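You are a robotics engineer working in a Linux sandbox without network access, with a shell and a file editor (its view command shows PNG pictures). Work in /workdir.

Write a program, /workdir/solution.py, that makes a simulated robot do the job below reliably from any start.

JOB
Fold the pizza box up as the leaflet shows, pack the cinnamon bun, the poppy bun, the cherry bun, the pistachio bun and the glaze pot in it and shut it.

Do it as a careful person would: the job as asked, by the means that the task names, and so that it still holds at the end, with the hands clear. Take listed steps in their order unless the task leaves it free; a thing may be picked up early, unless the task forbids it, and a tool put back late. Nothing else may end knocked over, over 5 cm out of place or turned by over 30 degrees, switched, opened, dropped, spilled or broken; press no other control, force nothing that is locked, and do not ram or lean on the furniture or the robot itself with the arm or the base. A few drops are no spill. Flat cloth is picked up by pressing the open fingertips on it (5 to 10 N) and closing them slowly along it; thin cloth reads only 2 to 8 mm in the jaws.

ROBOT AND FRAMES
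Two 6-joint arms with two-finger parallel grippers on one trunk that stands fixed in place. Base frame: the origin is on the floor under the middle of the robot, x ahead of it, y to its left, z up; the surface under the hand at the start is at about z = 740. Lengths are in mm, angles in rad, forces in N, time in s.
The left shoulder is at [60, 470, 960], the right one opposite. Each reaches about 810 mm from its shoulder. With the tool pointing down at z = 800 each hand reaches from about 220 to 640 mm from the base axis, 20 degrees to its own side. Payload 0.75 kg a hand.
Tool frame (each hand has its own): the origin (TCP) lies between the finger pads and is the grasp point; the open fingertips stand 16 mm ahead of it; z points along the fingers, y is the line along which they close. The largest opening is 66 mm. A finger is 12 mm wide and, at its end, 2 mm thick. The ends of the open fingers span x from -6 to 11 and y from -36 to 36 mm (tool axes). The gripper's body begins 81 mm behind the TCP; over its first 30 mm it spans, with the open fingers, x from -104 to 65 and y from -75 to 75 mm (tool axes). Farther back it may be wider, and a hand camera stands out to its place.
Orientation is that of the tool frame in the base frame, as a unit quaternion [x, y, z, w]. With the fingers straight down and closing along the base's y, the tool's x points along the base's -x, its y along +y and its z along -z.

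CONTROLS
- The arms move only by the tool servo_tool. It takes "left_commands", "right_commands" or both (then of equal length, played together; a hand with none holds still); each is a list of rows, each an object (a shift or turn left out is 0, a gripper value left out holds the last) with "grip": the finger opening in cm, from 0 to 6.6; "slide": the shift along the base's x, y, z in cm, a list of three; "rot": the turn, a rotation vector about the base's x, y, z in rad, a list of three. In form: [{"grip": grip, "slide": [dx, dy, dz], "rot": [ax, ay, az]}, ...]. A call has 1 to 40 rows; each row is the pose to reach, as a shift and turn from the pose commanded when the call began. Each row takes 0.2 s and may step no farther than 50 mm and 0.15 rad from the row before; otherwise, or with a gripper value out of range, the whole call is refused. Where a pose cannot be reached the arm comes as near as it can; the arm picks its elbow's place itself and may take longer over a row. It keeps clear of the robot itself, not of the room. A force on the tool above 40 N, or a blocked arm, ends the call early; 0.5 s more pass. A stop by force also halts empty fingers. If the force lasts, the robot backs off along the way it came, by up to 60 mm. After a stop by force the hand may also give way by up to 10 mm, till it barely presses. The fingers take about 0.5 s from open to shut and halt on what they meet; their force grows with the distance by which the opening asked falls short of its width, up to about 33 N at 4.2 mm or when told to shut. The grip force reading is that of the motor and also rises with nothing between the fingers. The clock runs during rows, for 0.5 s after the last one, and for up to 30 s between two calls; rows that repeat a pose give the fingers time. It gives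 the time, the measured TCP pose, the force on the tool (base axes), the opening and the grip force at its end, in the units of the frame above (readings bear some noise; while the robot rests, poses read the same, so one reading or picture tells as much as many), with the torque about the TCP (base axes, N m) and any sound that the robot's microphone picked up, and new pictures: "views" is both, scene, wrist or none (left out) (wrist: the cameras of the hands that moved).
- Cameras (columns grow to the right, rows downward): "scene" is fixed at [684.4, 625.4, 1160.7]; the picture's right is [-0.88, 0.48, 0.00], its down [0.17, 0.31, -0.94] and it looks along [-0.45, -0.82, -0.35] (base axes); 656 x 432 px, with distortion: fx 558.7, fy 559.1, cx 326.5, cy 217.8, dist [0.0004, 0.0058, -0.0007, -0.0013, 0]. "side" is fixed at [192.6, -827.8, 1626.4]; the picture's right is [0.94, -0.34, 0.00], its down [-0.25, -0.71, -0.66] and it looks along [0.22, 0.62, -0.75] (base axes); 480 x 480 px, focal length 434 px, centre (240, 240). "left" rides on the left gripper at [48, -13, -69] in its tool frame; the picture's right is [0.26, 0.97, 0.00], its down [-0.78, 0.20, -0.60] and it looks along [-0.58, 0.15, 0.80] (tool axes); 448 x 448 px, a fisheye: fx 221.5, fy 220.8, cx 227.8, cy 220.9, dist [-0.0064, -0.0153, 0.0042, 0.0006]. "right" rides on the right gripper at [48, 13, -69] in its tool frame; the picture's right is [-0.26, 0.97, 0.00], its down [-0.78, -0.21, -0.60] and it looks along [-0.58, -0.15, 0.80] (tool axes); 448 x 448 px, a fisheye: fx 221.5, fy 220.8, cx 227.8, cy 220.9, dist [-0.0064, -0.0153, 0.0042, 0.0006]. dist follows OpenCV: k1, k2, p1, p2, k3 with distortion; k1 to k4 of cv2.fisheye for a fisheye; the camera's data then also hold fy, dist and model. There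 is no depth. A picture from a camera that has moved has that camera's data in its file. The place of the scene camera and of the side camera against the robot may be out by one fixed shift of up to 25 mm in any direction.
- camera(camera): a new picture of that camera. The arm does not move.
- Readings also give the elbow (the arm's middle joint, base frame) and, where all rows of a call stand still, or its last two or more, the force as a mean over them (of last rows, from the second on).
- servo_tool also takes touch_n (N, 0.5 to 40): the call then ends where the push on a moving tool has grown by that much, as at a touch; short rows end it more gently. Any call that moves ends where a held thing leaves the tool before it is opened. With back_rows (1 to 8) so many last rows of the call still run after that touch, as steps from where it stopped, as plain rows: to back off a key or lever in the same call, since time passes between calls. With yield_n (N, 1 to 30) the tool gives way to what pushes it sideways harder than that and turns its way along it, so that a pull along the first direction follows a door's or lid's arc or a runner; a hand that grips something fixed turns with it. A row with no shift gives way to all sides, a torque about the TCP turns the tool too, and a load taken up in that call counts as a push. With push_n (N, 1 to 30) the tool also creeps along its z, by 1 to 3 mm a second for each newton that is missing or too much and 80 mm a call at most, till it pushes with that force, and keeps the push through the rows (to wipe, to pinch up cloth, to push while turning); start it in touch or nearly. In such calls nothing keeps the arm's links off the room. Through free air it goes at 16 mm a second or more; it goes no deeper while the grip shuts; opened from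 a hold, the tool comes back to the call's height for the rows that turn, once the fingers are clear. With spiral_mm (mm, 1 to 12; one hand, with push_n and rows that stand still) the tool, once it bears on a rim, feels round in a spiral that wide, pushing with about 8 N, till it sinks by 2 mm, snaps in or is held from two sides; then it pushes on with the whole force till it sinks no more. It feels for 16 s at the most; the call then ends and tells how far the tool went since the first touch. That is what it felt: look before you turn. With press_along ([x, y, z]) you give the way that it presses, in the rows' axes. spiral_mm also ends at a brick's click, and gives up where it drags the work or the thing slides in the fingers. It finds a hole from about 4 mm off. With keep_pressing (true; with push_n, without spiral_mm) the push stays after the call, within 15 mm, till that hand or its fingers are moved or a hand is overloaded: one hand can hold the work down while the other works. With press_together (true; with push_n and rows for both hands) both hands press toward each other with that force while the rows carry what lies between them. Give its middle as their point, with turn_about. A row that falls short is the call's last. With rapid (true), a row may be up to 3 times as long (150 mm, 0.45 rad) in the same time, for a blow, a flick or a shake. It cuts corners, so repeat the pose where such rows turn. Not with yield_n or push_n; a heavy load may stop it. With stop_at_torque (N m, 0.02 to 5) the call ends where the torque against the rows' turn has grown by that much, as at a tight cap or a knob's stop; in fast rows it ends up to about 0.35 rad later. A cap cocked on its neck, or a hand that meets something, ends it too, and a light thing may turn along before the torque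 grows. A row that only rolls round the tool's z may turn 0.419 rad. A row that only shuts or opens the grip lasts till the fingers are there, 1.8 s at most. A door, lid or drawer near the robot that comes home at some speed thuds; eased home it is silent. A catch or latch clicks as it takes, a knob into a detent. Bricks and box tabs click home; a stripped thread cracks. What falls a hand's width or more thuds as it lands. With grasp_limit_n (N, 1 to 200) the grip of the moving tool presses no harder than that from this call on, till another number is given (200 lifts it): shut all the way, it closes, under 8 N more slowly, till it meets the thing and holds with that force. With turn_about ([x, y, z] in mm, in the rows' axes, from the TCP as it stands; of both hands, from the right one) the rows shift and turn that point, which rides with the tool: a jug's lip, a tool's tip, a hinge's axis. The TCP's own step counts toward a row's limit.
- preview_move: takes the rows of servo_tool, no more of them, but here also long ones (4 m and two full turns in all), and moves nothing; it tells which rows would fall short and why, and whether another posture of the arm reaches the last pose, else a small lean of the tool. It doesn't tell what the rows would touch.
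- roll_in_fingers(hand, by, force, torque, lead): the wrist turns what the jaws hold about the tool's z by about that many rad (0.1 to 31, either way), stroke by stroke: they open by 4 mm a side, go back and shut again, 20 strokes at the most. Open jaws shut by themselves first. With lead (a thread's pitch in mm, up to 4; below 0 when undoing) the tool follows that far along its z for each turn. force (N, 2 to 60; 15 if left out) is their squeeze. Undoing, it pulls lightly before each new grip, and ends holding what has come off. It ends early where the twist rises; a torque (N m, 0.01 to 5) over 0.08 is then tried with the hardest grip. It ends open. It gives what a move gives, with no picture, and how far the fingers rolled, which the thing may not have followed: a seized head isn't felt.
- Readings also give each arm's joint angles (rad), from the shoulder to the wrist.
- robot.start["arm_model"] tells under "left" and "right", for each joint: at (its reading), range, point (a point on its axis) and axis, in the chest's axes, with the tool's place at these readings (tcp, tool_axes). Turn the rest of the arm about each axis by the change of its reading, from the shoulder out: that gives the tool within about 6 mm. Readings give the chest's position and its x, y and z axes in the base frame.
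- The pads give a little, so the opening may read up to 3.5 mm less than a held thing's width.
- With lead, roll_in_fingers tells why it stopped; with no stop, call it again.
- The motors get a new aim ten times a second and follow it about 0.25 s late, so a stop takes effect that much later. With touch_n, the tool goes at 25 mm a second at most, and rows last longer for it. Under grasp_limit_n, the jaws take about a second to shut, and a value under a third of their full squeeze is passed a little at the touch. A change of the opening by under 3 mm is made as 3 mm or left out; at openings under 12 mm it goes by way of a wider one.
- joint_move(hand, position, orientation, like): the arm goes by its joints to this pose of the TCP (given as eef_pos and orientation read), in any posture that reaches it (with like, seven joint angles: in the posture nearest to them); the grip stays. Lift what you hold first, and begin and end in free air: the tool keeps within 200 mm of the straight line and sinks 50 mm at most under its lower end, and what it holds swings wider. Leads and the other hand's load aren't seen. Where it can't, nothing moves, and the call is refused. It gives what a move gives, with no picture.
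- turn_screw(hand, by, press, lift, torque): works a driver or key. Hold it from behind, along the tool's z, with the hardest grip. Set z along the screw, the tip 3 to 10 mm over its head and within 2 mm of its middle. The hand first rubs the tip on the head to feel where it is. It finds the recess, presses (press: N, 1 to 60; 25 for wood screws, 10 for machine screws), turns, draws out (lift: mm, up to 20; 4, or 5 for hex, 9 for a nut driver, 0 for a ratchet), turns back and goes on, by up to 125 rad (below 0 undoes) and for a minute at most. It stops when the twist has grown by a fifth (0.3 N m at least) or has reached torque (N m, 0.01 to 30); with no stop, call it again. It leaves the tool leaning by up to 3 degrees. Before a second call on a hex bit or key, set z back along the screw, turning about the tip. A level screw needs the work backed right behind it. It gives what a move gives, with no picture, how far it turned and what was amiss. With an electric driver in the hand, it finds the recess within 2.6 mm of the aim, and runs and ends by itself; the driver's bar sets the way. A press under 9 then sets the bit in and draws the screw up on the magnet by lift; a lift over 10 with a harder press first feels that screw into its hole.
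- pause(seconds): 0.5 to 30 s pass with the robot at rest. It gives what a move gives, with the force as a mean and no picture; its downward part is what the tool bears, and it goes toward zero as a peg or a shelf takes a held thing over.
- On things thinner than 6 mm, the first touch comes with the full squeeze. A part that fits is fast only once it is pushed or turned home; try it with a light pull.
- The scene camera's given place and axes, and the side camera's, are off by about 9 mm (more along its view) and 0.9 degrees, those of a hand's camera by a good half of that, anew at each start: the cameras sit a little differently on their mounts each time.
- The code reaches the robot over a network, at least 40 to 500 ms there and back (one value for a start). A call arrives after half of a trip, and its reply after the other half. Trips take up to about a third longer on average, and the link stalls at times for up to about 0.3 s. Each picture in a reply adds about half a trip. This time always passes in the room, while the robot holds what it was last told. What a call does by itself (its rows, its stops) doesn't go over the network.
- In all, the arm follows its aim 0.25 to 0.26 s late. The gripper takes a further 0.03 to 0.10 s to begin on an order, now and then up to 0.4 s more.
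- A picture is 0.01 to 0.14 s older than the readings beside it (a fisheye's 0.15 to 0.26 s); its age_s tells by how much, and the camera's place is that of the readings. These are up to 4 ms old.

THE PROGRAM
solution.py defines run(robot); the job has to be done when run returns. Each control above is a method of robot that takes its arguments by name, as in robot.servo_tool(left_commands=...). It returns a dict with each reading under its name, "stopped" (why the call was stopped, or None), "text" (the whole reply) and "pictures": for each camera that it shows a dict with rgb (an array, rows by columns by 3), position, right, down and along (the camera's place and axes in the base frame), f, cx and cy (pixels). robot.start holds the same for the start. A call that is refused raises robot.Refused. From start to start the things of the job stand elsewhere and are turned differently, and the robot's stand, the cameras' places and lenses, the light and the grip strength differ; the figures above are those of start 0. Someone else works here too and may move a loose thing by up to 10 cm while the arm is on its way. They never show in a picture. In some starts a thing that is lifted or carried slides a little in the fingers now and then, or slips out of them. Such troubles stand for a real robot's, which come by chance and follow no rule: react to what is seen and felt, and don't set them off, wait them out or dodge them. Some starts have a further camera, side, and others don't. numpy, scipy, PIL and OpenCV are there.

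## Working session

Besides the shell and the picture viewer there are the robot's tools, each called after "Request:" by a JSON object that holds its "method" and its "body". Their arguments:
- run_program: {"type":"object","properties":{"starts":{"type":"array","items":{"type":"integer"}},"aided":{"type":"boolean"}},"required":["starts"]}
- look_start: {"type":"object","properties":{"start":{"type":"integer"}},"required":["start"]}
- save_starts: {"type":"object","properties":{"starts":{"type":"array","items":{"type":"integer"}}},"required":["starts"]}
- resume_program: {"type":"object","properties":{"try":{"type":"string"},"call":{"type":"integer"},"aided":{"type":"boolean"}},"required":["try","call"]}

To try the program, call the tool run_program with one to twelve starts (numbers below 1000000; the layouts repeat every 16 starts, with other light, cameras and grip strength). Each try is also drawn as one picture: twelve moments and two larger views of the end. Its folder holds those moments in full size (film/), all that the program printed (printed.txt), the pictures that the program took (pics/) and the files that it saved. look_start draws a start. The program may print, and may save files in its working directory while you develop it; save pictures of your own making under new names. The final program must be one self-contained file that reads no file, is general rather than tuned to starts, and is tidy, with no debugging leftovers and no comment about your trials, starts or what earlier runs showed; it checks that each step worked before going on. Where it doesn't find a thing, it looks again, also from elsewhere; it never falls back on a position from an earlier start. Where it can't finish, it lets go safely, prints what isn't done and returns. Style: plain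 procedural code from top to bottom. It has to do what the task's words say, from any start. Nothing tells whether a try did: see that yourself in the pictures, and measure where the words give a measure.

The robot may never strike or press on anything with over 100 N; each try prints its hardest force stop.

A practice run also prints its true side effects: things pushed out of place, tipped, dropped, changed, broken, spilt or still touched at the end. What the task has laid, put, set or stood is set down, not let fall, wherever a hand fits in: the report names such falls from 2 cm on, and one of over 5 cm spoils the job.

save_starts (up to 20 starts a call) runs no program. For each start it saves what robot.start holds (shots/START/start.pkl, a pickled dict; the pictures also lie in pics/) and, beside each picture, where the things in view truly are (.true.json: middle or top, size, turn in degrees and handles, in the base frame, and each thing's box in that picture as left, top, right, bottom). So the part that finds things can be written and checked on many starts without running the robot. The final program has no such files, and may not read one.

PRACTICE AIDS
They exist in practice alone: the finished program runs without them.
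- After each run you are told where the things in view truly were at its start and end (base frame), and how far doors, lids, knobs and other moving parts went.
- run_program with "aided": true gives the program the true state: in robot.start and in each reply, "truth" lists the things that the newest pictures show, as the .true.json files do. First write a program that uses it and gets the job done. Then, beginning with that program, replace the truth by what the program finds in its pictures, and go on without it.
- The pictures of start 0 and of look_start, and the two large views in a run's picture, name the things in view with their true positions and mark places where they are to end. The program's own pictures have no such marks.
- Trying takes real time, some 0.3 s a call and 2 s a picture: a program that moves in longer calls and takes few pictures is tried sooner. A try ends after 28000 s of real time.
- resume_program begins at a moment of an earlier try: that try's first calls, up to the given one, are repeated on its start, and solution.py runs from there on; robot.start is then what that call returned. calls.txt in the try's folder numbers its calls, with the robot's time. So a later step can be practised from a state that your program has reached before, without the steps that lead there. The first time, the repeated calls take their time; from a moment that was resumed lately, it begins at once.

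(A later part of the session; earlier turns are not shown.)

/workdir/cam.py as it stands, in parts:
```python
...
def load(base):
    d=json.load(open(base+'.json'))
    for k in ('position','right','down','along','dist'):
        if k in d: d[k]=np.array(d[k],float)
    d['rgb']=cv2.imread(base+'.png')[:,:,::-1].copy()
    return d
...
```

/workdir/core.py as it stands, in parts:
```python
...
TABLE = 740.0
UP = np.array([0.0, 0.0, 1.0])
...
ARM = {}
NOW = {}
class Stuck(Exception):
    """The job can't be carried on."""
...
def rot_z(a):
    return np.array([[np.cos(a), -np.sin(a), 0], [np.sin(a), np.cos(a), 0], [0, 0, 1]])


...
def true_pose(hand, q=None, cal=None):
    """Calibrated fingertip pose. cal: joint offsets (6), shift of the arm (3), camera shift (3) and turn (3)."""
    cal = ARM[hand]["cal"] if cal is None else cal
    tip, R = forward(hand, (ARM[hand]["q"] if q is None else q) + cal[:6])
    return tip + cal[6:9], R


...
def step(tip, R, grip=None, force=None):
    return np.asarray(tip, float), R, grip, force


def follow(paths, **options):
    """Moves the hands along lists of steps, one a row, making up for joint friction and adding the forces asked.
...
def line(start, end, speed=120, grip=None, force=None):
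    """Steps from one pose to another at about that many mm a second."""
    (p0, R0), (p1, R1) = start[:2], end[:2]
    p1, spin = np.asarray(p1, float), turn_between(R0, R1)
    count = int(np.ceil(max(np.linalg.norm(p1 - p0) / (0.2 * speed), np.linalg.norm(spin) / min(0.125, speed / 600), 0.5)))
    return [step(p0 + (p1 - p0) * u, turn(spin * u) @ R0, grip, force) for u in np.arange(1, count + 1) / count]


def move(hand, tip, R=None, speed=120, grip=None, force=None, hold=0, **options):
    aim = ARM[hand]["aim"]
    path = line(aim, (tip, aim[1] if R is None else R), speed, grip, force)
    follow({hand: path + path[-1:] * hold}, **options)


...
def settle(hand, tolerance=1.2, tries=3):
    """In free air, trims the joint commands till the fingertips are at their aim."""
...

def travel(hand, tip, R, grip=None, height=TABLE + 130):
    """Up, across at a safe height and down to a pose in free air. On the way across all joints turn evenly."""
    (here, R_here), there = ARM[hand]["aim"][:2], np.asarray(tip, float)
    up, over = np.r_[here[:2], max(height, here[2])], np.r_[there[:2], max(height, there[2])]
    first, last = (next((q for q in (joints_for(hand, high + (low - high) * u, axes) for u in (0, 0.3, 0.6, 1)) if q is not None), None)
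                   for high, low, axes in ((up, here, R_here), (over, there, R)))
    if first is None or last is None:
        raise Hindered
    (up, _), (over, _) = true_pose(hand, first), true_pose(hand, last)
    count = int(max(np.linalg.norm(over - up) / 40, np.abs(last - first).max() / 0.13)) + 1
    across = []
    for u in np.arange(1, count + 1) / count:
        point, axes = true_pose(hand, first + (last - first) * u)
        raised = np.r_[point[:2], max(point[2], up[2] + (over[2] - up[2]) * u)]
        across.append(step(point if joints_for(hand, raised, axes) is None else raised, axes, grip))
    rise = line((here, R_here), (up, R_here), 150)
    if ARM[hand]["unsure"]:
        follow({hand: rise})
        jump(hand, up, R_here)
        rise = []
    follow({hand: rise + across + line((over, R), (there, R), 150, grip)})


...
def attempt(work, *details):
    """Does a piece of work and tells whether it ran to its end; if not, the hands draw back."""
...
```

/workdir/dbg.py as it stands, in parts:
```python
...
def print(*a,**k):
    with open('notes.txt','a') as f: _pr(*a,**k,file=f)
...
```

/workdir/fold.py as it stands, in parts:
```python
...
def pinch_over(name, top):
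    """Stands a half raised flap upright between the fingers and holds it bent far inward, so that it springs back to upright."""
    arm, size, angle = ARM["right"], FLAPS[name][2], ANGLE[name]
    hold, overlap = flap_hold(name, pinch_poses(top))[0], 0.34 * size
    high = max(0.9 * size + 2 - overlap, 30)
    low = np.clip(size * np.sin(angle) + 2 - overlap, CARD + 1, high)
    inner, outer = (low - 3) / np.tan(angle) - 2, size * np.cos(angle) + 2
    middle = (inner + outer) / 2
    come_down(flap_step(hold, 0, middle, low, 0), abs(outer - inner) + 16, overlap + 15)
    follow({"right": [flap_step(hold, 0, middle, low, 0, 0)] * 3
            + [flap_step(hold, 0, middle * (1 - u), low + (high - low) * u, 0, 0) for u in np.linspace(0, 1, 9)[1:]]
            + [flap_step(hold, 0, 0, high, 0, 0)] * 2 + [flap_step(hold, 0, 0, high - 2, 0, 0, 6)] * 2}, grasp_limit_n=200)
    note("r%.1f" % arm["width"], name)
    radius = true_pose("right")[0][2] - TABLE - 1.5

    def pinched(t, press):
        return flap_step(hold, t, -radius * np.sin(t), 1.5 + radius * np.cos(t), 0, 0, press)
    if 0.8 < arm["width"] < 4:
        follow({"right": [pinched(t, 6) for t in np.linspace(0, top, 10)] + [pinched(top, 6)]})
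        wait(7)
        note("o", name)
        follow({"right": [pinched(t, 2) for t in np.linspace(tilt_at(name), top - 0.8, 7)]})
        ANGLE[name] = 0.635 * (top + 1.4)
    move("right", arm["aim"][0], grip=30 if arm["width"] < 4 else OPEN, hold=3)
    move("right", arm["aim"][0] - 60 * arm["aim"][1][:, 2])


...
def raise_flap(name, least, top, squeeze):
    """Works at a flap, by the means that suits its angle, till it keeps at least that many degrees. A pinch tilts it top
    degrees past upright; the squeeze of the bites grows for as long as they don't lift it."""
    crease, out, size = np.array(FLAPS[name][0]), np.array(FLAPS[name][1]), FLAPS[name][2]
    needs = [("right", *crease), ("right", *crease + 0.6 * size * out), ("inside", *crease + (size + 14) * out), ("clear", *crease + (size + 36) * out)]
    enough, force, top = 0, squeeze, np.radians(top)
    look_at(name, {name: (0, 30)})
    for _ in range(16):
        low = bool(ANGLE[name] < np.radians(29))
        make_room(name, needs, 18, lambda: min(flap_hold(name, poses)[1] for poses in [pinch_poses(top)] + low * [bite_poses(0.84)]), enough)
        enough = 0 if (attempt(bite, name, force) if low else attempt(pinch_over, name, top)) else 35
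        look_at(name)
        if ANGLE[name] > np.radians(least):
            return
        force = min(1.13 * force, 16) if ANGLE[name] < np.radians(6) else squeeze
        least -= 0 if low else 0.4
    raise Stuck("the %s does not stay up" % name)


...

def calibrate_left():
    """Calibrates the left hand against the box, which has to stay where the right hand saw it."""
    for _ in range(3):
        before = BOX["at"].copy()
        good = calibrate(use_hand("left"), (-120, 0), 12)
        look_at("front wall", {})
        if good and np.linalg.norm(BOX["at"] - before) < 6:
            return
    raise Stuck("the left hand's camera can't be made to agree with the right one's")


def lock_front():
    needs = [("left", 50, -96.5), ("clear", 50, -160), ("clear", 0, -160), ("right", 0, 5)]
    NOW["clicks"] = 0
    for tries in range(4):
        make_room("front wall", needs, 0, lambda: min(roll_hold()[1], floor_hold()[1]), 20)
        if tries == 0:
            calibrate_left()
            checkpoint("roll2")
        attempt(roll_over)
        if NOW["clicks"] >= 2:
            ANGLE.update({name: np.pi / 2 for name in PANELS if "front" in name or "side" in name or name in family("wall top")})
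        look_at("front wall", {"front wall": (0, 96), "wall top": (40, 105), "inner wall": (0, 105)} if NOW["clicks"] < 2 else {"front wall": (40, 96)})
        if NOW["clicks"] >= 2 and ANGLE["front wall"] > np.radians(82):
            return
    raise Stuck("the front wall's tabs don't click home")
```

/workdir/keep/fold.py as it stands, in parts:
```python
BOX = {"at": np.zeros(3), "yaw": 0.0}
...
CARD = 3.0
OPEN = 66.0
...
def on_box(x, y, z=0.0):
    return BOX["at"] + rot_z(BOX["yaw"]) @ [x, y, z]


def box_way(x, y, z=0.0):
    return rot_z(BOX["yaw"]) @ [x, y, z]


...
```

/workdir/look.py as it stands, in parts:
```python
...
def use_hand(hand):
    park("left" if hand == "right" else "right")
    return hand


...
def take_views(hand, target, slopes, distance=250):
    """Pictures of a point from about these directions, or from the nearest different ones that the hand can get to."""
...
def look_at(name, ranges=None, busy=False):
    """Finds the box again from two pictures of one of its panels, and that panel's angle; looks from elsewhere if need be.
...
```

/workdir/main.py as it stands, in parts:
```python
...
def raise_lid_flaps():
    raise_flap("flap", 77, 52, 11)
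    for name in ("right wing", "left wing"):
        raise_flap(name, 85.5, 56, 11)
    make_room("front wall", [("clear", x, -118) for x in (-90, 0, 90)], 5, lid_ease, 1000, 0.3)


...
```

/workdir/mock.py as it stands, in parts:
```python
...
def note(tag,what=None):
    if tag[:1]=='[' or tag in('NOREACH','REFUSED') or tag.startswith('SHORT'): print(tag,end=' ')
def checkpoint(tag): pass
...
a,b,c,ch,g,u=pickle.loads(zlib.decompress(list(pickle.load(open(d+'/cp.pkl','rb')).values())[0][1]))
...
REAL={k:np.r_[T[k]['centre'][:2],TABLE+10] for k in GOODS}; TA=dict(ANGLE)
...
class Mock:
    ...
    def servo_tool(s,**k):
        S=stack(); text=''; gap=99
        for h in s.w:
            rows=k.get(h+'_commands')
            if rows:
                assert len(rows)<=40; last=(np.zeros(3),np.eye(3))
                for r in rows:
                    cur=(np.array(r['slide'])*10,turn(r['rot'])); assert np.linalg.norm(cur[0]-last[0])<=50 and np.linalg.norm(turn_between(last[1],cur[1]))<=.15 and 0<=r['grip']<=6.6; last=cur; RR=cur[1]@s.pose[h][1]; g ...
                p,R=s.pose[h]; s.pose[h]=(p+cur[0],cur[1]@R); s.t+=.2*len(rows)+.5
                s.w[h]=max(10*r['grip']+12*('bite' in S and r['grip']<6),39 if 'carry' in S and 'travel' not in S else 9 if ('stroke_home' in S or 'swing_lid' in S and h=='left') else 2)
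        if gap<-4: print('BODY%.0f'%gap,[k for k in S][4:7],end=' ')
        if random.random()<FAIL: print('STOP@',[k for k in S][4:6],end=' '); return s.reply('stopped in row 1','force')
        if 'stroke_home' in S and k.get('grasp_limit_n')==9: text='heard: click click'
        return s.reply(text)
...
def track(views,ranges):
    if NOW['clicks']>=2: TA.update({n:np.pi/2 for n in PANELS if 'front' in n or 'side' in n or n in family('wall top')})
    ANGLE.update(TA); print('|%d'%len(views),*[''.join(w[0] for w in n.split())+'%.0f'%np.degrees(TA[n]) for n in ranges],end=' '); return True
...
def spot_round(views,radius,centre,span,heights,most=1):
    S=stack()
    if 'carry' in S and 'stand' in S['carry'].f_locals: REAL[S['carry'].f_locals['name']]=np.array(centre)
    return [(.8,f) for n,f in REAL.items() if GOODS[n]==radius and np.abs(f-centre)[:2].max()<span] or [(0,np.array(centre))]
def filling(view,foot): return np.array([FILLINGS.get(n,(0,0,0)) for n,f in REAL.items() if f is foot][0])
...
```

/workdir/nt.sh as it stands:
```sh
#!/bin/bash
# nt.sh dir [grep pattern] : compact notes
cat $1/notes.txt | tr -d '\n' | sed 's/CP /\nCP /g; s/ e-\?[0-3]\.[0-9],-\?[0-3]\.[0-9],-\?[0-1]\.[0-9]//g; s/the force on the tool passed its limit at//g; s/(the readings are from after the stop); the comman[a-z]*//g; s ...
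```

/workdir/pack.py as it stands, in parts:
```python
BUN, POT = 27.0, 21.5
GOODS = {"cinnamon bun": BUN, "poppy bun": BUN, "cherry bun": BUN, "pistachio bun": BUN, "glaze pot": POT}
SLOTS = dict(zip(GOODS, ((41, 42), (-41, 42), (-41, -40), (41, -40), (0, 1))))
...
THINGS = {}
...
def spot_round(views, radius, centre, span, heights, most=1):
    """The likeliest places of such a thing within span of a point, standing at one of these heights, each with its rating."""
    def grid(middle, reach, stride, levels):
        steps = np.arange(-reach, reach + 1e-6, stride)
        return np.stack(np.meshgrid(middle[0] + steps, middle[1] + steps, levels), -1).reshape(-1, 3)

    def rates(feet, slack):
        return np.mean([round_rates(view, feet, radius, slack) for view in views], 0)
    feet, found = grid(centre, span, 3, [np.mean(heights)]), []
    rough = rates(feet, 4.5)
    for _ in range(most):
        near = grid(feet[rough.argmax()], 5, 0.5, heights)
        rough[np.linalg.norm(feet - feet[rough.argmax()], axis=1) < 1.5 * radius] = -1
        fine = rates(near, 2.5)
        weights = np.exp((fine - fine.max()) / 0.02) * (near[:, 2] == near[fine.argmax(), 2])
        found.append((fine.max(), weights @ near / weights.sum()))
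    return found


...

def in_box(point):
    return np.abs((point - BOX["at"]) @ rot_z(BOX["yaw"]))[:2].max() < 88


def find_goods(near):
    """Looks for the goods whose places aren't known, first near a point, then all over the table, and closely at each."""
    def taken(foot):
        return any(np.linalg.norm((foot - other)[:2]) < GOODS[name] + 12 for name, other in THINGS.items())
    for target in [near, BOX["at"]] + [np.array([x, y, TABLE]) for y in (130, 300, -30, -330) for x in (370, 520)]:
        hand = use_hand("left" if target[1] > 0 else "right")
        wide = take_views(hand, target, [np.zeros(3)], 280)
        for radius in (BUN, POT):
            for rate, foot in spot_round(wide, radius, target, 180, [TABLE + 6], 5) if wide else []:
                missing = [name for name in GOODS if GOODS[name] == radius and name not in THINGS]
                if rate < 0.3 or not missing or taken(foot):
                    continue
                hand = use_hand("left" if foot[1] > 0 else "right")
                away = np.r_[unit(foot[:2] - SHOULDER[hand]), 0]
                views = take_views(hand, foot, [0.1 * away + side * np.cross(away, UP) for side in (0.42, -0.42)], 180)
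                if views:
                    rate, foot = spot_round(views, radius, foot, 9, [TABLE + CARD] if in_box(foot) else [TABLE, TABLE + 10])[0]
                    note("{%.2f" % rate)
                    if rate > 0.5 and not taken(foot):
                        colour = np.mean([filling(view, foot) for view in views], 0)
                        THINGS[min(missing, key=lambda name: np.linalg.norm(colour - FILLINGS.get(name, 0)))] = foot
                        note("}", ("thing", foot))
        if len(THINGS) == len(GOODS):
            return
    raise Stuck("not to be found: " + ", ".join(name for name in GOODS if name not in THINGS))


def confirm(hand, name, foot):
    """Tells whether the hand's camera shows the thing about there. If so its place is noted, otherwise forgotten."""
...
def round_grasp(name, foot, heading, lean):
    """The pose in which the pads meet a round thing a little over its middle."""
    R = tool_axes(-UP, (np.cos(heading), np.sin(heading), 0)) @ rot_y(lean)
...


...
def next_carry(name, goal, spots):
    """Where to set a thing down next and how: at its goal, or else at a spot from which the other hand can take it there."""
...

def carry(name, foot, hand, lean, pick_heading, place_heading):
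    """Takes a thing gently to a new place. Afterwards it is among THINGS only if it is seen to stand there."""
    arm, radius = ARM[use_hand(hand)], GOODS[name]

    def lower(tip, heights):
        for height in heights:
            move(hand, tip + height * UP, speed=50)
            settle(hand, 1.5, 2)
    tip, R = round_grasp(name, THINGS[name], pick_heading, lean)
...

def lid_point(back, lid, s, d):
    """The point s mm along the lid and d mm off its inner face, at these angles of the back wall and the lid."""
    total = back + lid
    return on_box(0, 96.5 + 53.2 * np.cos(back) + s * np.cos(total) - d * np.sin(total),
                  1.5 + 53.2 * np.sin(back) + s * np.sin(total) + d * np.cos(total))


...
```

```bash
cd /workdir && for s in 110 104; do echo "== $s"; ./nt.sh runs/077_start$s | cut -c1-2600; echo; done
```

```text
== 110
CAL gauge [ 0.8 -1.1] -0.3 
CP raise_sides call 55 t=131 box 330,-259 y182 |rs 1(0) [room -28,-0.57>21 to 402,-288 y182] | SHORT ['stopped in row 9 (right hand):  40 N '] |rs 0(0) [room 16,0.07>25 to 408,-294 y180] | [room 23,0.12>25 to 408,-294 y180] g0.6 c-4 t-15=6 |rs 7(6) c-2 t-6=56 |rs 31(29) r1.9=88 o=140 |rs 85(83) |ls -0(1) g0.6 c-0 t-14=14 |ls 13(14) c0 t-6=63 |ls 33(32) r1.9=90 o=142 |ls 84(83) 
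CP turn_ears_in call 207 t=495 box 410,-292 y180 |rfe -1(-1) e144/83 |rfe 86(85) rs 82(82) |lfe -1(-1) e141/84 |lfe 84(83) ls 83(82) |lbe -2(-1) e143/85 |lbe 82(84) ls 83(83) |rbe 0(-1) e146/83 |rbe 84(86) rs 83(82) 
CP roll_front call 306 t=722 box 412,-297 y181 |wt 1(-0) g0.1 g0.6 c-0 t0=27/15 |wt 9(9) c-1 t-4=46/14 |wt 20(21) c-2 t-16=96/9 ~ |wt 51(52) r1.8=83/6 o=96/8 |wt 57(57) 
CP roll call 379 t=923 box 414,-322 y180 [room -145,-1.00>-12 to 312,-186 y168] | [room -11,-0.07>-12 to 312,-186 y168] CAL | 
CP roll2 call 439 t=1073 box 311,-191 y169 w1.93/57/-0 69/35/-4 38/53/1 F-4:52/53/1 F6:69/53/1 F8:92/52/1 F-6:92/51/1 F6:91/57/2 F8:92/60/3 F9:92/60/13 F13:92/57/28 F17:92/56/36 F18:92/60/30 F23:91/65/24 SHORT ['stopped in row 2 (left hand):  40 N '] |fw 53(52) wt 67(56) iw 9(16) [room -7,-0.47>-18 to 306,-144 y180] | [room -16,0.12>-18 to 306,-144 y180] F4:65/56/16 F4:79/56/16 F8:92/52/16 F-6:93/52/16 F2:98/52/14 F5:93/51/14 F8:96/52/16 F19:97/52/20 SHORT ['stopped in row 4 (left hand):  40 N '] |fw 56(54) wt 66(56) iw 8(16) [room -20,0.06>5 to 300,-186 y168] | f99/2 [room 4,0.04>-12 to 300,-144 y180] | [room -11,0.12>5 to 300,-186 y168] | f108/2 F4:66/56/16 F6:78/56/16 F5:90/50/16 F-5:90/49/15 F5:88/53/15 F6:91/53/16 F6:91/56/25 F12:91/56/36 F16:91/56/45 F15:91/54/57 F13:91/60/73 w16.9 g5:89/81/86 w15.4 g14:89/78/91 w13.8 g20:90/73/98 w8.5 g14:90/72/109 S w9.2 z19.2 F21 90/80/100 ['click, click'] |fw 90(90) 
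CP raise_lid_flaps call 598 t=1402 box 299,-183 y168 |f 2(0) [room -53,0.11>42 to 324,-204 y180] | g-0.2 g0.4 c1 t-14=18 |f 16(18) c-1 t-3=84 |f 47(47) r1.8=90 o=143 |f 85(84) |rw 2(0) [room -74,-0.56>39 to 510,-198 y162] | g0.4 c-0 t-13=18 |rw 20(18) c-7 t-2=70 |rw 38(37) r1.9=88 o=145 |rw 88(86) |lw 2(1) [room -3,0.20>42 to 414,-198 y180] | g-1.2 g0.8 c-1 t-13=0 |lw 1(0) g0.3 c-1 t-13=0 |lw 1(0) g0.5 c-3 t-13=0 |lw 0(0) g-0.2 g0.3 c-9 t-15=0 |lw 1(0) g0.1 g2.1 c-10 t-15=1 |lw 2(1) g-0.6 g0.3 c-10 t-14=10 |lw 11(10) c-4 t-4=59 |lw 31(31) [room -1,0.38>46 to 378,-204 y180] | r1.9=90 o=142 |lw 85(84) r1.8=90 SHORT ['stopped in row 11 (right hand):  47 N '] |lw 84(84) f84/7 [room 13,0.46>46 to 348,-204 y180] | r1.8=90 SHORT ['stopped in row 11 (right hand):  43 N '] |lw 85(84) [room 8,0.28>40 to 318,-198 y180] | r1.8=90 SHORT ['stopped in row 11 (right hand):  43 N '] |lw 84(84) [room 11,-0.02>40 to 318,-198 y180] | r1.8=90 SHORT ['stopped in row 11 (right hand):  42 N '] |lw 85(84) f84/7 [room 8,-0.01>5 to 318,-150 y180] | f93/2 [room 2,0.15>5 to 318,-150 y180] 
CP pack call 1022 t=2382 box 318,-147 y180 {0.79 }pis:3,1,-0  [cin r 0.114 l0.15] . w46.0 g0.5 .  [pop r 0.107 l-0.30] (0.52 1.8,1.6)pop:3,3,0 w46.0 g0.5 .  [che r 0.105 l-0.30] (0.77 1.4,2.9)che:2,4,0 w46.0 g0.2 (0.70 3.6,1.7)che:6,4,0  [pis l 0.059 l-0.42] (0.77 1.2,-0.6)pis:4,0,-0 w45.9 g0.5 .  [gla r 0.053 l0.42] . w41.5 g8.1 SHORT ['right hand out of reach, approached as far as the arm can: row 7 (row 7: joint 6 at its end (1 is at the shoulder); short by 15.0 ']  [gla r 0.089 l-0.42] . w41.9 g8.0 . 
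CP close_box call 1224 t=2744 box 318,-147 y180 | f97/2 lift:0/9/84/86/85 |bw 21(0) l -0(-2) f96/2 118:0/28/84/86/84 L2 L2 L2:0/46/84/86/85 L2 L2 L4:0/63/88/87/87 L3 L2 L1:0/82/104/88/88 out:0/83/95/88/88 press:0/92/89/88/88 off:0/92/89/88/88 |l 86(92) 
CP end call 1277 t=2890 box 315,-147 y181 

== 104
CAL gauge [-3.4 -0.3] -0.3 
CP raise_sides call 54 t=126 box 345,-216 y149 |rs 0(0) [room -518,0.11>44 to 372,-222 y149] | [room -518,0.22>45 to 372,-222 y149] g0.5 c-7 t-15=14 |rs 15(14) c-9 t-3=65 |rs 37(35) r2.0=88 o=141 |rs 84(83) |ls -0(0) [room 54,0.39>61 to 390,-228 y180] | g0.6 c-0 t-14=10 |ls 10(10) c-0 t-5=55 |ls 29(28) r1.9=90 o=142 |ls 83(84) 
CP turn_ears_in call 180 t=432 box 370,-235 y183 |rfe -2(-1) e146/83 |rfe 87(86) rs 83(82) |lfe -1(-1) e143/85 |lfe 85(84) ls 83(82) |lbe -2(-1) e144/85 |lbe 83(85) ls 83(83) |rbe 1(-1) e147/83 |rbe 85(86) rs 83(82) 
CP roll_front call 281 t=648 box 368,-238 y183 |wt 1(-0) g-0.1 g1.5 c-0 t-1=26/14 |wt 10(9) c-1 t-4=49/11 |wt 24(24) c-1 ~ t-15=98/9 |wt 56(56) 
CP roll call 341 t=814 box 370,-259 y184 [room -70,-1.00>36 to 324,-144 y180] | CAL | 
CP roll2 call 404 t=972 box 322,-148 y181 w2.0-0/56/1 67/37/-4 36/54/0 F-1:50/54/0 F5:67/54/0 F7:90/54/0 F-6:89/53/0 F6:89/59/2 F6:91/60/4 F8:91/61/13 F10:91/60/32 F5:88/80/49 F5:89/94/52 F-0:89/97/63 w20.8 g18:89/92/69 w19.8 g25:89/89/74 w19.7 g25:89/89/74 w19.3 g25:89/88/76 w19.2 g24:89/87/77 w19.0 g24:89/86/78 S w19.3 z18.9 F19 89/85/80 [] w17.9 g9:89/77/92 w15.2 g10:89/73/100 ~ w10.8 g4:90/70/109 w8.7 g11:90/71/109 S w8.8 z10.8 F12 90/80/101 ['click, click'] |fw 91(90) 
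CP raise_lid_flaps call 463 t=1086 box 322,-149 y182 |f 3(0) g0.3 c-2 t-15=18 |f 15(15) c0 t-0=80 |f 46(45) r1.9=89 o=143 |f 85(85) |rw 2(0) [room -54,-0.50>42 to 420,-96 y180] | g0.6 c-0 t-11=36 |rw 21(20) c-2 t1=86 |rw 49(48) r1.9=88 o=146 |rw 87(86) |lw 2(0) f101/2 g0.9 c-6 t-8=36 |lw 17(15) c-5 t-5=68 |lw 38(37) f105/2 r2.1=88 o=144 |lw 86(85) [room 34,0.11>8 to 300,-66 y180] | f86/7 [room 9,0.21>8 to 300,-66 y180] 
CP pack call 651 t=1558 box 299,-68 y181  [cin r 0.107 l0.30] . w46.0 g0.3 .  [pop l 0.107 l-0.42] . w46.1 g0.4 .  [che r 0.093 l-0.42] . w46.1 g0.8 (0.70 5.4,2.7)che:4,1,-0  [pis l 0.116 l0.15] . w46.1 g0.5 .  [gla l 0.115 l-0.15] . w41.8 g6.8 . 
CP close_box call 813 t=1832 box 299,-68 y181 | f92/2 lift:0/9/84/86/84 |bw 21(0) l -0(-2) f98/2 118:0/27/84/86/85 L2 L2 L2:0/44/84/86/85 L2 L1 L3:0/62/86/87/87 L2 L10 L2:0/80/104/88/88 out:0/81/96/88/88 press:0/92/89/88/88 off:0/92/89/88/88 |l 86(92) 
CP end call 870 t=1968 box 304,-68 y182 
```

```bash
cd /workdir
cat > tmp/moved.py <<'E'
import pickle,sys,glob,numpy as np
for d in sorted(sum((glob.glob('runs/%s*/log.pkl'%r) for r in sys.argv[1:]),[])):
    L=pickle.load(open(d,'rb')); out=[]
    for k in L[-1]['truth']:
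        if 'pizza' in k: continue
        P=[(x['call'],np.array(x['truth'][k]['centre'])) for x in L if k in x['truth']]; p0=P[0][1]; s=''
        for c,p in P:
            if np.linalg.norm(p-p0)>9 and (p0[2]>757.5 or not('bun' in k or 'pot' in k)): s+=' @%d %s'%(c,(p-p0).astype(int).tolist() if p[2]>757.5 or not('bun' in k or 'pot' in k) else 'in'); p0=p
        if s and not(s.endswith('in') and s.count('@')==1): out.append(k+s)
    print(d[5:-8],out)
E
python3 tmp/moved.py 070 075 077
```

```text
070_start19 ['cinnamon bun @729 [0, 0, 55] @735 [-60, -205, 2] @741 in', 'poppy bun @752 [0, 0, 58] @758 [21, -294, -1] @764 in', 'cherry bun @777 [1, -1, 58] @783 [-72, -124, 1] @789 in', 'pistachio bun @799 [1, -2, 61] @805 [-152, -209, -2] @810 in', 'glaze pot @828 [3, -2, 66] @831 [-206, -162, -2] @837 in', 'dark serving board @893 [9, 52, 0]']
070_start21 []
070_start24 []
070_start27 []
075_start101 ['dark serving board @944 [11, 38, 0]']
075_start96 []
075_start97 []
077_start102 ['cinnamon bun @458 [4, 15, 0] @891 in', 'poppy bun @458 [7, 17, 0] @918 in', 'cherry bun @458 [5, 13, 0] @972 in', 'pistachio bun @458 [8, 14, 0] @997 in', 'glaze pot @458 [6, 9, 0] @1026 [-168, -55, 0] @1050 in', 'dark serving board @461 [6, 13, 0]']
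077_start104 []
077_start106 ['poppy bun @871 [2, -15, 0] @903 in']
077_start110 ['glaze pot @1181 [-12, -6, 0] @1223 in']
```

View /workdir/runs/077_start110/film.png

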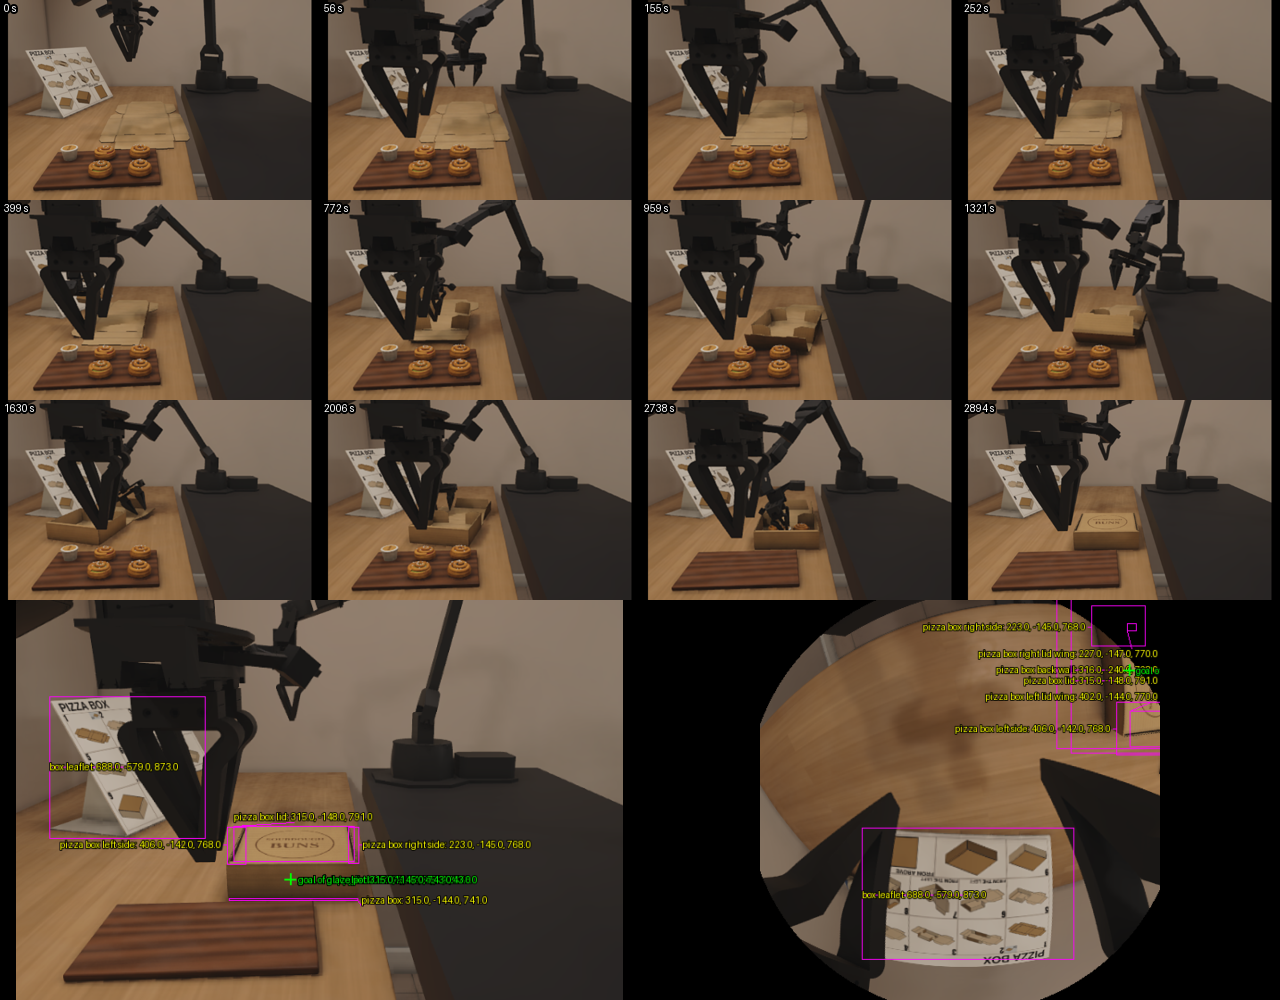

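```bash
cd /workdir && cat > ed.py <<'E'
def sub(f,a,b,n=1):
    s=open(f).read(); assert s.count(a)>=1,(f,a); open(f,'w').write(s.replace(a,b) if n==0 else s.replace(a,b,n))
def cut(f,a,b,new):
    s=open(f).read(); i=s.index(a); j=s.index(b,i) if b else len(s); open(f,'w').write(s[:i]+new+s[j:])
E
python3 - <<'E'
from ed import *
sub('core.py','def travel(hand, tip, R, grip=None, height=TABLE + 130):','def travel(hand, tip, R, grip=None, height=TABLE + 130, carrying=False):')
sub('core.py','''    count = int(max(np.linalg.norm(over - up) / 40, np.abs(last - first).max() / 0.13)) + 1
''','''    pace = 0.5 if carrying else 1
    count = int(max(np.linalg.norm(over - up) / 40, np.abs(last - first).max() / 0.13) / pace) + 1
''')
sub('core.py','rise = line((here, R_here), (up, R_here), 150)','rise = line((here, R_here), (up, R_here), 150 * pace)')
sub('core.py','''        follow({hand: rise})
''','''        follow({hand: rise}, carrying=carrying)
''')
sub('core.py','follow({hand: rise + across + line((over, R), (there, R), 150, grip)})','follow({hand: rise + across + line((over, R), (there, R), 150 * pace, grip)}, carrying=carrying)')
sub('fold.py','''    radius = true_pose("right")[0][2] - TABLE - 1.5
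''','''    radius = true_pose("right")[0][2] - TABLE - 1.5
    top = min(top, np.arctan((radius + 86 * np.cos(hold[2]) - 20 * np.sin(abs(hold[2]))) / 77))
''')
sub('fold.py','for _ in range(16):','for _ in range(24):')
sub('fold.py','''    for tries in range(4):
''','''    for _ in range(6):
''')
sub('fold.py','''        if tries == 0:
            calibrate_left()
            checkpoint("roll2")
''','''        calibrate_left()
''')
sub('main.py','raise_flap(name, 85.5, 56, 11)','raise_flap(name, 84, 56, 11)')
cut('pack.py','def in_box','def find_goods','''def in_box(point, margin=0.0):
    return np.abs((point - BOX["at"]) @ rot_z(BOX["yaw"]))[:2].max() < 90 - margin


''')
sub('pack.py','''                    rate, foot = spot_round(views, radius, foot, 9, [TABLE + CARD] if in_box(foot) else [TABLE, TABLE + 10])[0]
''','''                    rate, foot = spot_round(views, radius, foot, 9, TABLE + np.array([CARD, 15, 27] if in_box(foot) else [0, 10, 21]))[0]
''')
sub('pack.py','''    feet, found = grid(centre, span, 3, [np.mean(heights)]), []''','''    feet, found = grid(centre, span, 3, [np.mean(heights[:2])]), []''')
cut('pack.py','def carry(','def lid_point','''def lower(hand, tip, heights):
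    for height in heights:
        move(hand, tip + height * UP, speed=50, carrying=True)
        settle(hand, 1.5, 2)


def set_down(hand, name, foot, heading, lean):
    """Takes what the hand holds over the walls to a place, lets it go there and looks whether it stands."""
    tip, R = round_grasp(name, foot, heading, lean)
    over = tip + (TABLE + 70 - foot[2]) * UP
    travel(hand, over, R, None, over[2] + 30 * abs(lean), True)
    settle(hand)
    lower(hand, tip, (28, 8))
    move(hand, tip - 0.5 * UP, speed=20)
    follow({hand: [step(*ARM[hand]["aim"], 2 * GOODS[name] + 7)] * 4})
    move(hand, over, speed=90)
    move(hand, over, grip=OPEN)
    confirm(hand, name, foot)


def carry(name, foot, hand, lean, pick_heading, place_heading):
    """Takes a thing gently to a new place, or back if the way is barred. Afterwards it is among THINGS only if it is seen to stand."""
    tip, R = round_grasp(name, THINGS[name], pick_heading, lean)
    travel(use_hand(hand), tip + 45 * UP, R, OPEN, TABLE + 95)
    settle(hand)
    if not confirm(hand, name, THINGS[name]):
        return
    stand, soft = THINGS.pop(name), GOODS[name] == BUN
    tip = round_grasp(name, stand, pick_heading, lean)[0]
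    lower(hand, tip, (20, 0))
    follow({hand: [step(tip, R, 46 if soft else 0)] * 9}, grasp_limit_n=200 if soft else 8)
    note("w%.1f g%.1f" % (ARM[hand]["width"], NOW["reply"][hand + "_gripper_force"]))
    if not 34 < ARM[hand]["width"] < 50:
        raise Hindered
    try:
        set_down(hand, name, foot, place_heading, lean)
    except Hindered:
        if "held thing left" in NOW["reply"]["text"] or not 34 < ARM[hand]["width"] < 48:
            raise
        set_down(hand, name, stand, pick_heading, lean)


def review_box():
    """Looks into the box; goods that aren't where they are thought to be are forgotten."""
    views = take_views(use_hand("right"), on_box(0, 0), (box_way(0.3, -0.1), box_way(-0.3, -0.1)), 230)
    note("", ("look", "floor"))
    if not views or not track(views, {}):
        look_at("front wall", {})
    for name in [name for name in THINGS if views]:
        rate, THINGS[name] = spot_round(views, GOODS[name], THINGS[name], 6, [THINGS[name][2]])[0]
        note("<%.2f>" % rate, ("thing", THINGS[name]))
        if rate < 0.25:
            del THINGS[name]


def pack():
    """Sets the goods down in the box in their order, each in its slot, till all are seen there."""
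    def all_in():
        return all(name in settled and name in THINGS and in_box(THINGS[name], GOODS[name] - 4) and THINGS[name][2] < TABLE + 8 for name in GOODS)
    near, settled, spots = on_box(0, -250), set(), []
    for _ in range(30):
        if len(THINGS) < len(GOODS):
            find_goods(near)
        if all_in():
            review_box()
            if all_in():
                return
            continue
        name = next(name for name in GOODS if name not in settled or np.linalg.norm(THINGS[name] - on_box(*SLOTS[name], CARD)) > 8)
        spots += [] if in_box(THINGS[name]) else [THINGS[name]]
        note("\\n")
        way = next_carry(name, on_box(*SLOTS[name], CARD), spots + [on_box(x, -40, CARD) for x in (41, -41, 0)])
        settled.discard(name)
        if attempt(carry, name, *way) and name in THINGS:
            settled.add(name)
        else:
            near = np.r_[ARM[way[1]]["aim"][0][:2], TABLE]
            THINGS.clear()
            review_box()
    raise Stuck("the box could not be packed")


''')
sub('mock.py',"""    if 'carry' in S and 'stand' in S['carry'].f_locals: REAL[S['carry'].f_locals['name']]=np.array(centre)
""","""    if 'set_down' in S: REAL[S['carry'].f_locals['name']]=np.array(centre)
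    if span<10: return [max([(.8-np.linalg.norm(f-centre)/100,f) for n,f in REAL.items()],key=lambda a:a[0])]
""")
sub('mock.py',"39 if 'carry' in S and 'travel' not in S else","39 if 'carry' in S else")
E
for s in 077_start102 077_start106 077_start110 077_start104; do python3 mock.py $s 2>&1 | grep -oE "BODY[^]]*]|OOR[^]]*]|END.*|.*Error.*|\[(cin|pop|che|pis|gla)[^]]*]|Stopped.*" | tr '\n' ' '; echo; done;  for k in 1 2 3; do python3 mock.py 077_start102 0.03 $k 2>&1 | grep -oE "END.*|.*Error.*|Stopped.*"; done
```

```text
[cin r 0.107 l0.30] [pop l 0.089 l-0.42] [pop r 0.113 l0.15] [che l 0.050 l-0.42] [pis l 0.059 l-0.42] [gla l 0.087 l-0.42] [gla r 0.107 l-0.30] END layout 6 calls 731 t 1368 cpu 17 box [ 384. -120.  740.] 180 
[cin r 0.112 l0.15] [pop r 0.061 l0.42] [che r 0.105 l-0.30] [pis l 0.059 l-0.42] [gla l 0.081 l-0.42] END layout 10 calls 692 t 1307 cpu 14 box [ 324. -126.  740.] 180 
[cin r 0.115 l0.15] [pop r 0.108 l-0.30] [che r 0.105 l-0.30] [pis l 0.059 l-0.42] [gla r 0.054 l0.42] END layout 14 calls 682 t 1287 cpu 13 box [ 318. -150.  740.] 180 
[cin r 0.107 l0.30] [pop l 0.106 l-0.42] [che l 0.101 l0.30] [pis l 0.116 l0.15] [gla l 0.116 l-0.15] END layout 8 calls 679 t 1222 cpu 11 box [300. -66. 740.] 180 
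END layout 6 calls 1033 t 1822 cpu 22 box [ 384. -120.  740.] 180
END layout 6 calls 1015 t 1819 cpu 24 box [ 384. -120.  740.] 180
END layout 6 calls 895 t 1648 cpu 23 box [ 384. -120.  740.] 180
```

```bash
cd /workdir && ls && wc -l core.py see.py look.py fold.py pack.py main.py dbg.py && cat mk.sh && cat tmp/full.py && cat tmp/blob.py | head -c 300; cat nt.sh
```

```text
cal1.py
cal1_lib.py
cal2.py
cam.py
core.py
dbg.py
ed.py
fit0.py
fold.py
keep
kin.py
lib0.py
look.py
main.py
mk.sh
mock.py
mont.py
nt.sh
off.py
pack.py
pics
plot.py
pm.py
pr.sh
res.py
rnd.py
runs
see.py
shots
solution.py
start0
tmp
  320 core.py
  216 see.py
  197 look.py
  451 fold.py
  369 pack.py
   40 main.py
   98 dbg.py
 1691 total
#!/bin/bash
cd /workdir; cat core.py see.py look.py fold.py pack.py main.py dbg.py tmp/blob.py $1 > solution.py; python3 -m pyflakes solution.py 2>/dev/null | head; python3 -c "import ast;ast.parse(open('solution.py').read())"
DB['fix']=False
_run=run
def run(robot): guarded(robot,_run)

#!/bin/bash
# nt.sh dir [grep pattern] : compact notes
cat $1/notes.txt | tr -d '\n' | sed 's/CP /\nCP /g; s/ e-\?[0-3]\.[0-9],-\?[0-3]\.[0-9],-\?[0-1]\.[0-9]//g; s/the force on the tool passed its limit at//g; s/(the readings are from after the stop); the comman[a-z]*//g; s/ out of reach, approached as far as the arm can: row [0-9]* (row [0-9]*: the arm would//g' | sed "s/ f[0-9]*\/1 / /g; s/\([0-9][0-9] \)\{10,\}\[[^]]*\] cal\( \[[^]]*\]\)\{3\}/CAL/g; s/{0\.[6-9][0-9] }[a-z]*:-\?[0-2],-\?[0-2],-\?[0-2] //g; s/(0\.[6-9][0-9] [^)]*)[a-z]*:-\?[0-3],-\?[0-3],-\?[0-2] /. /g" | grep -E "${2:-.}"
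```

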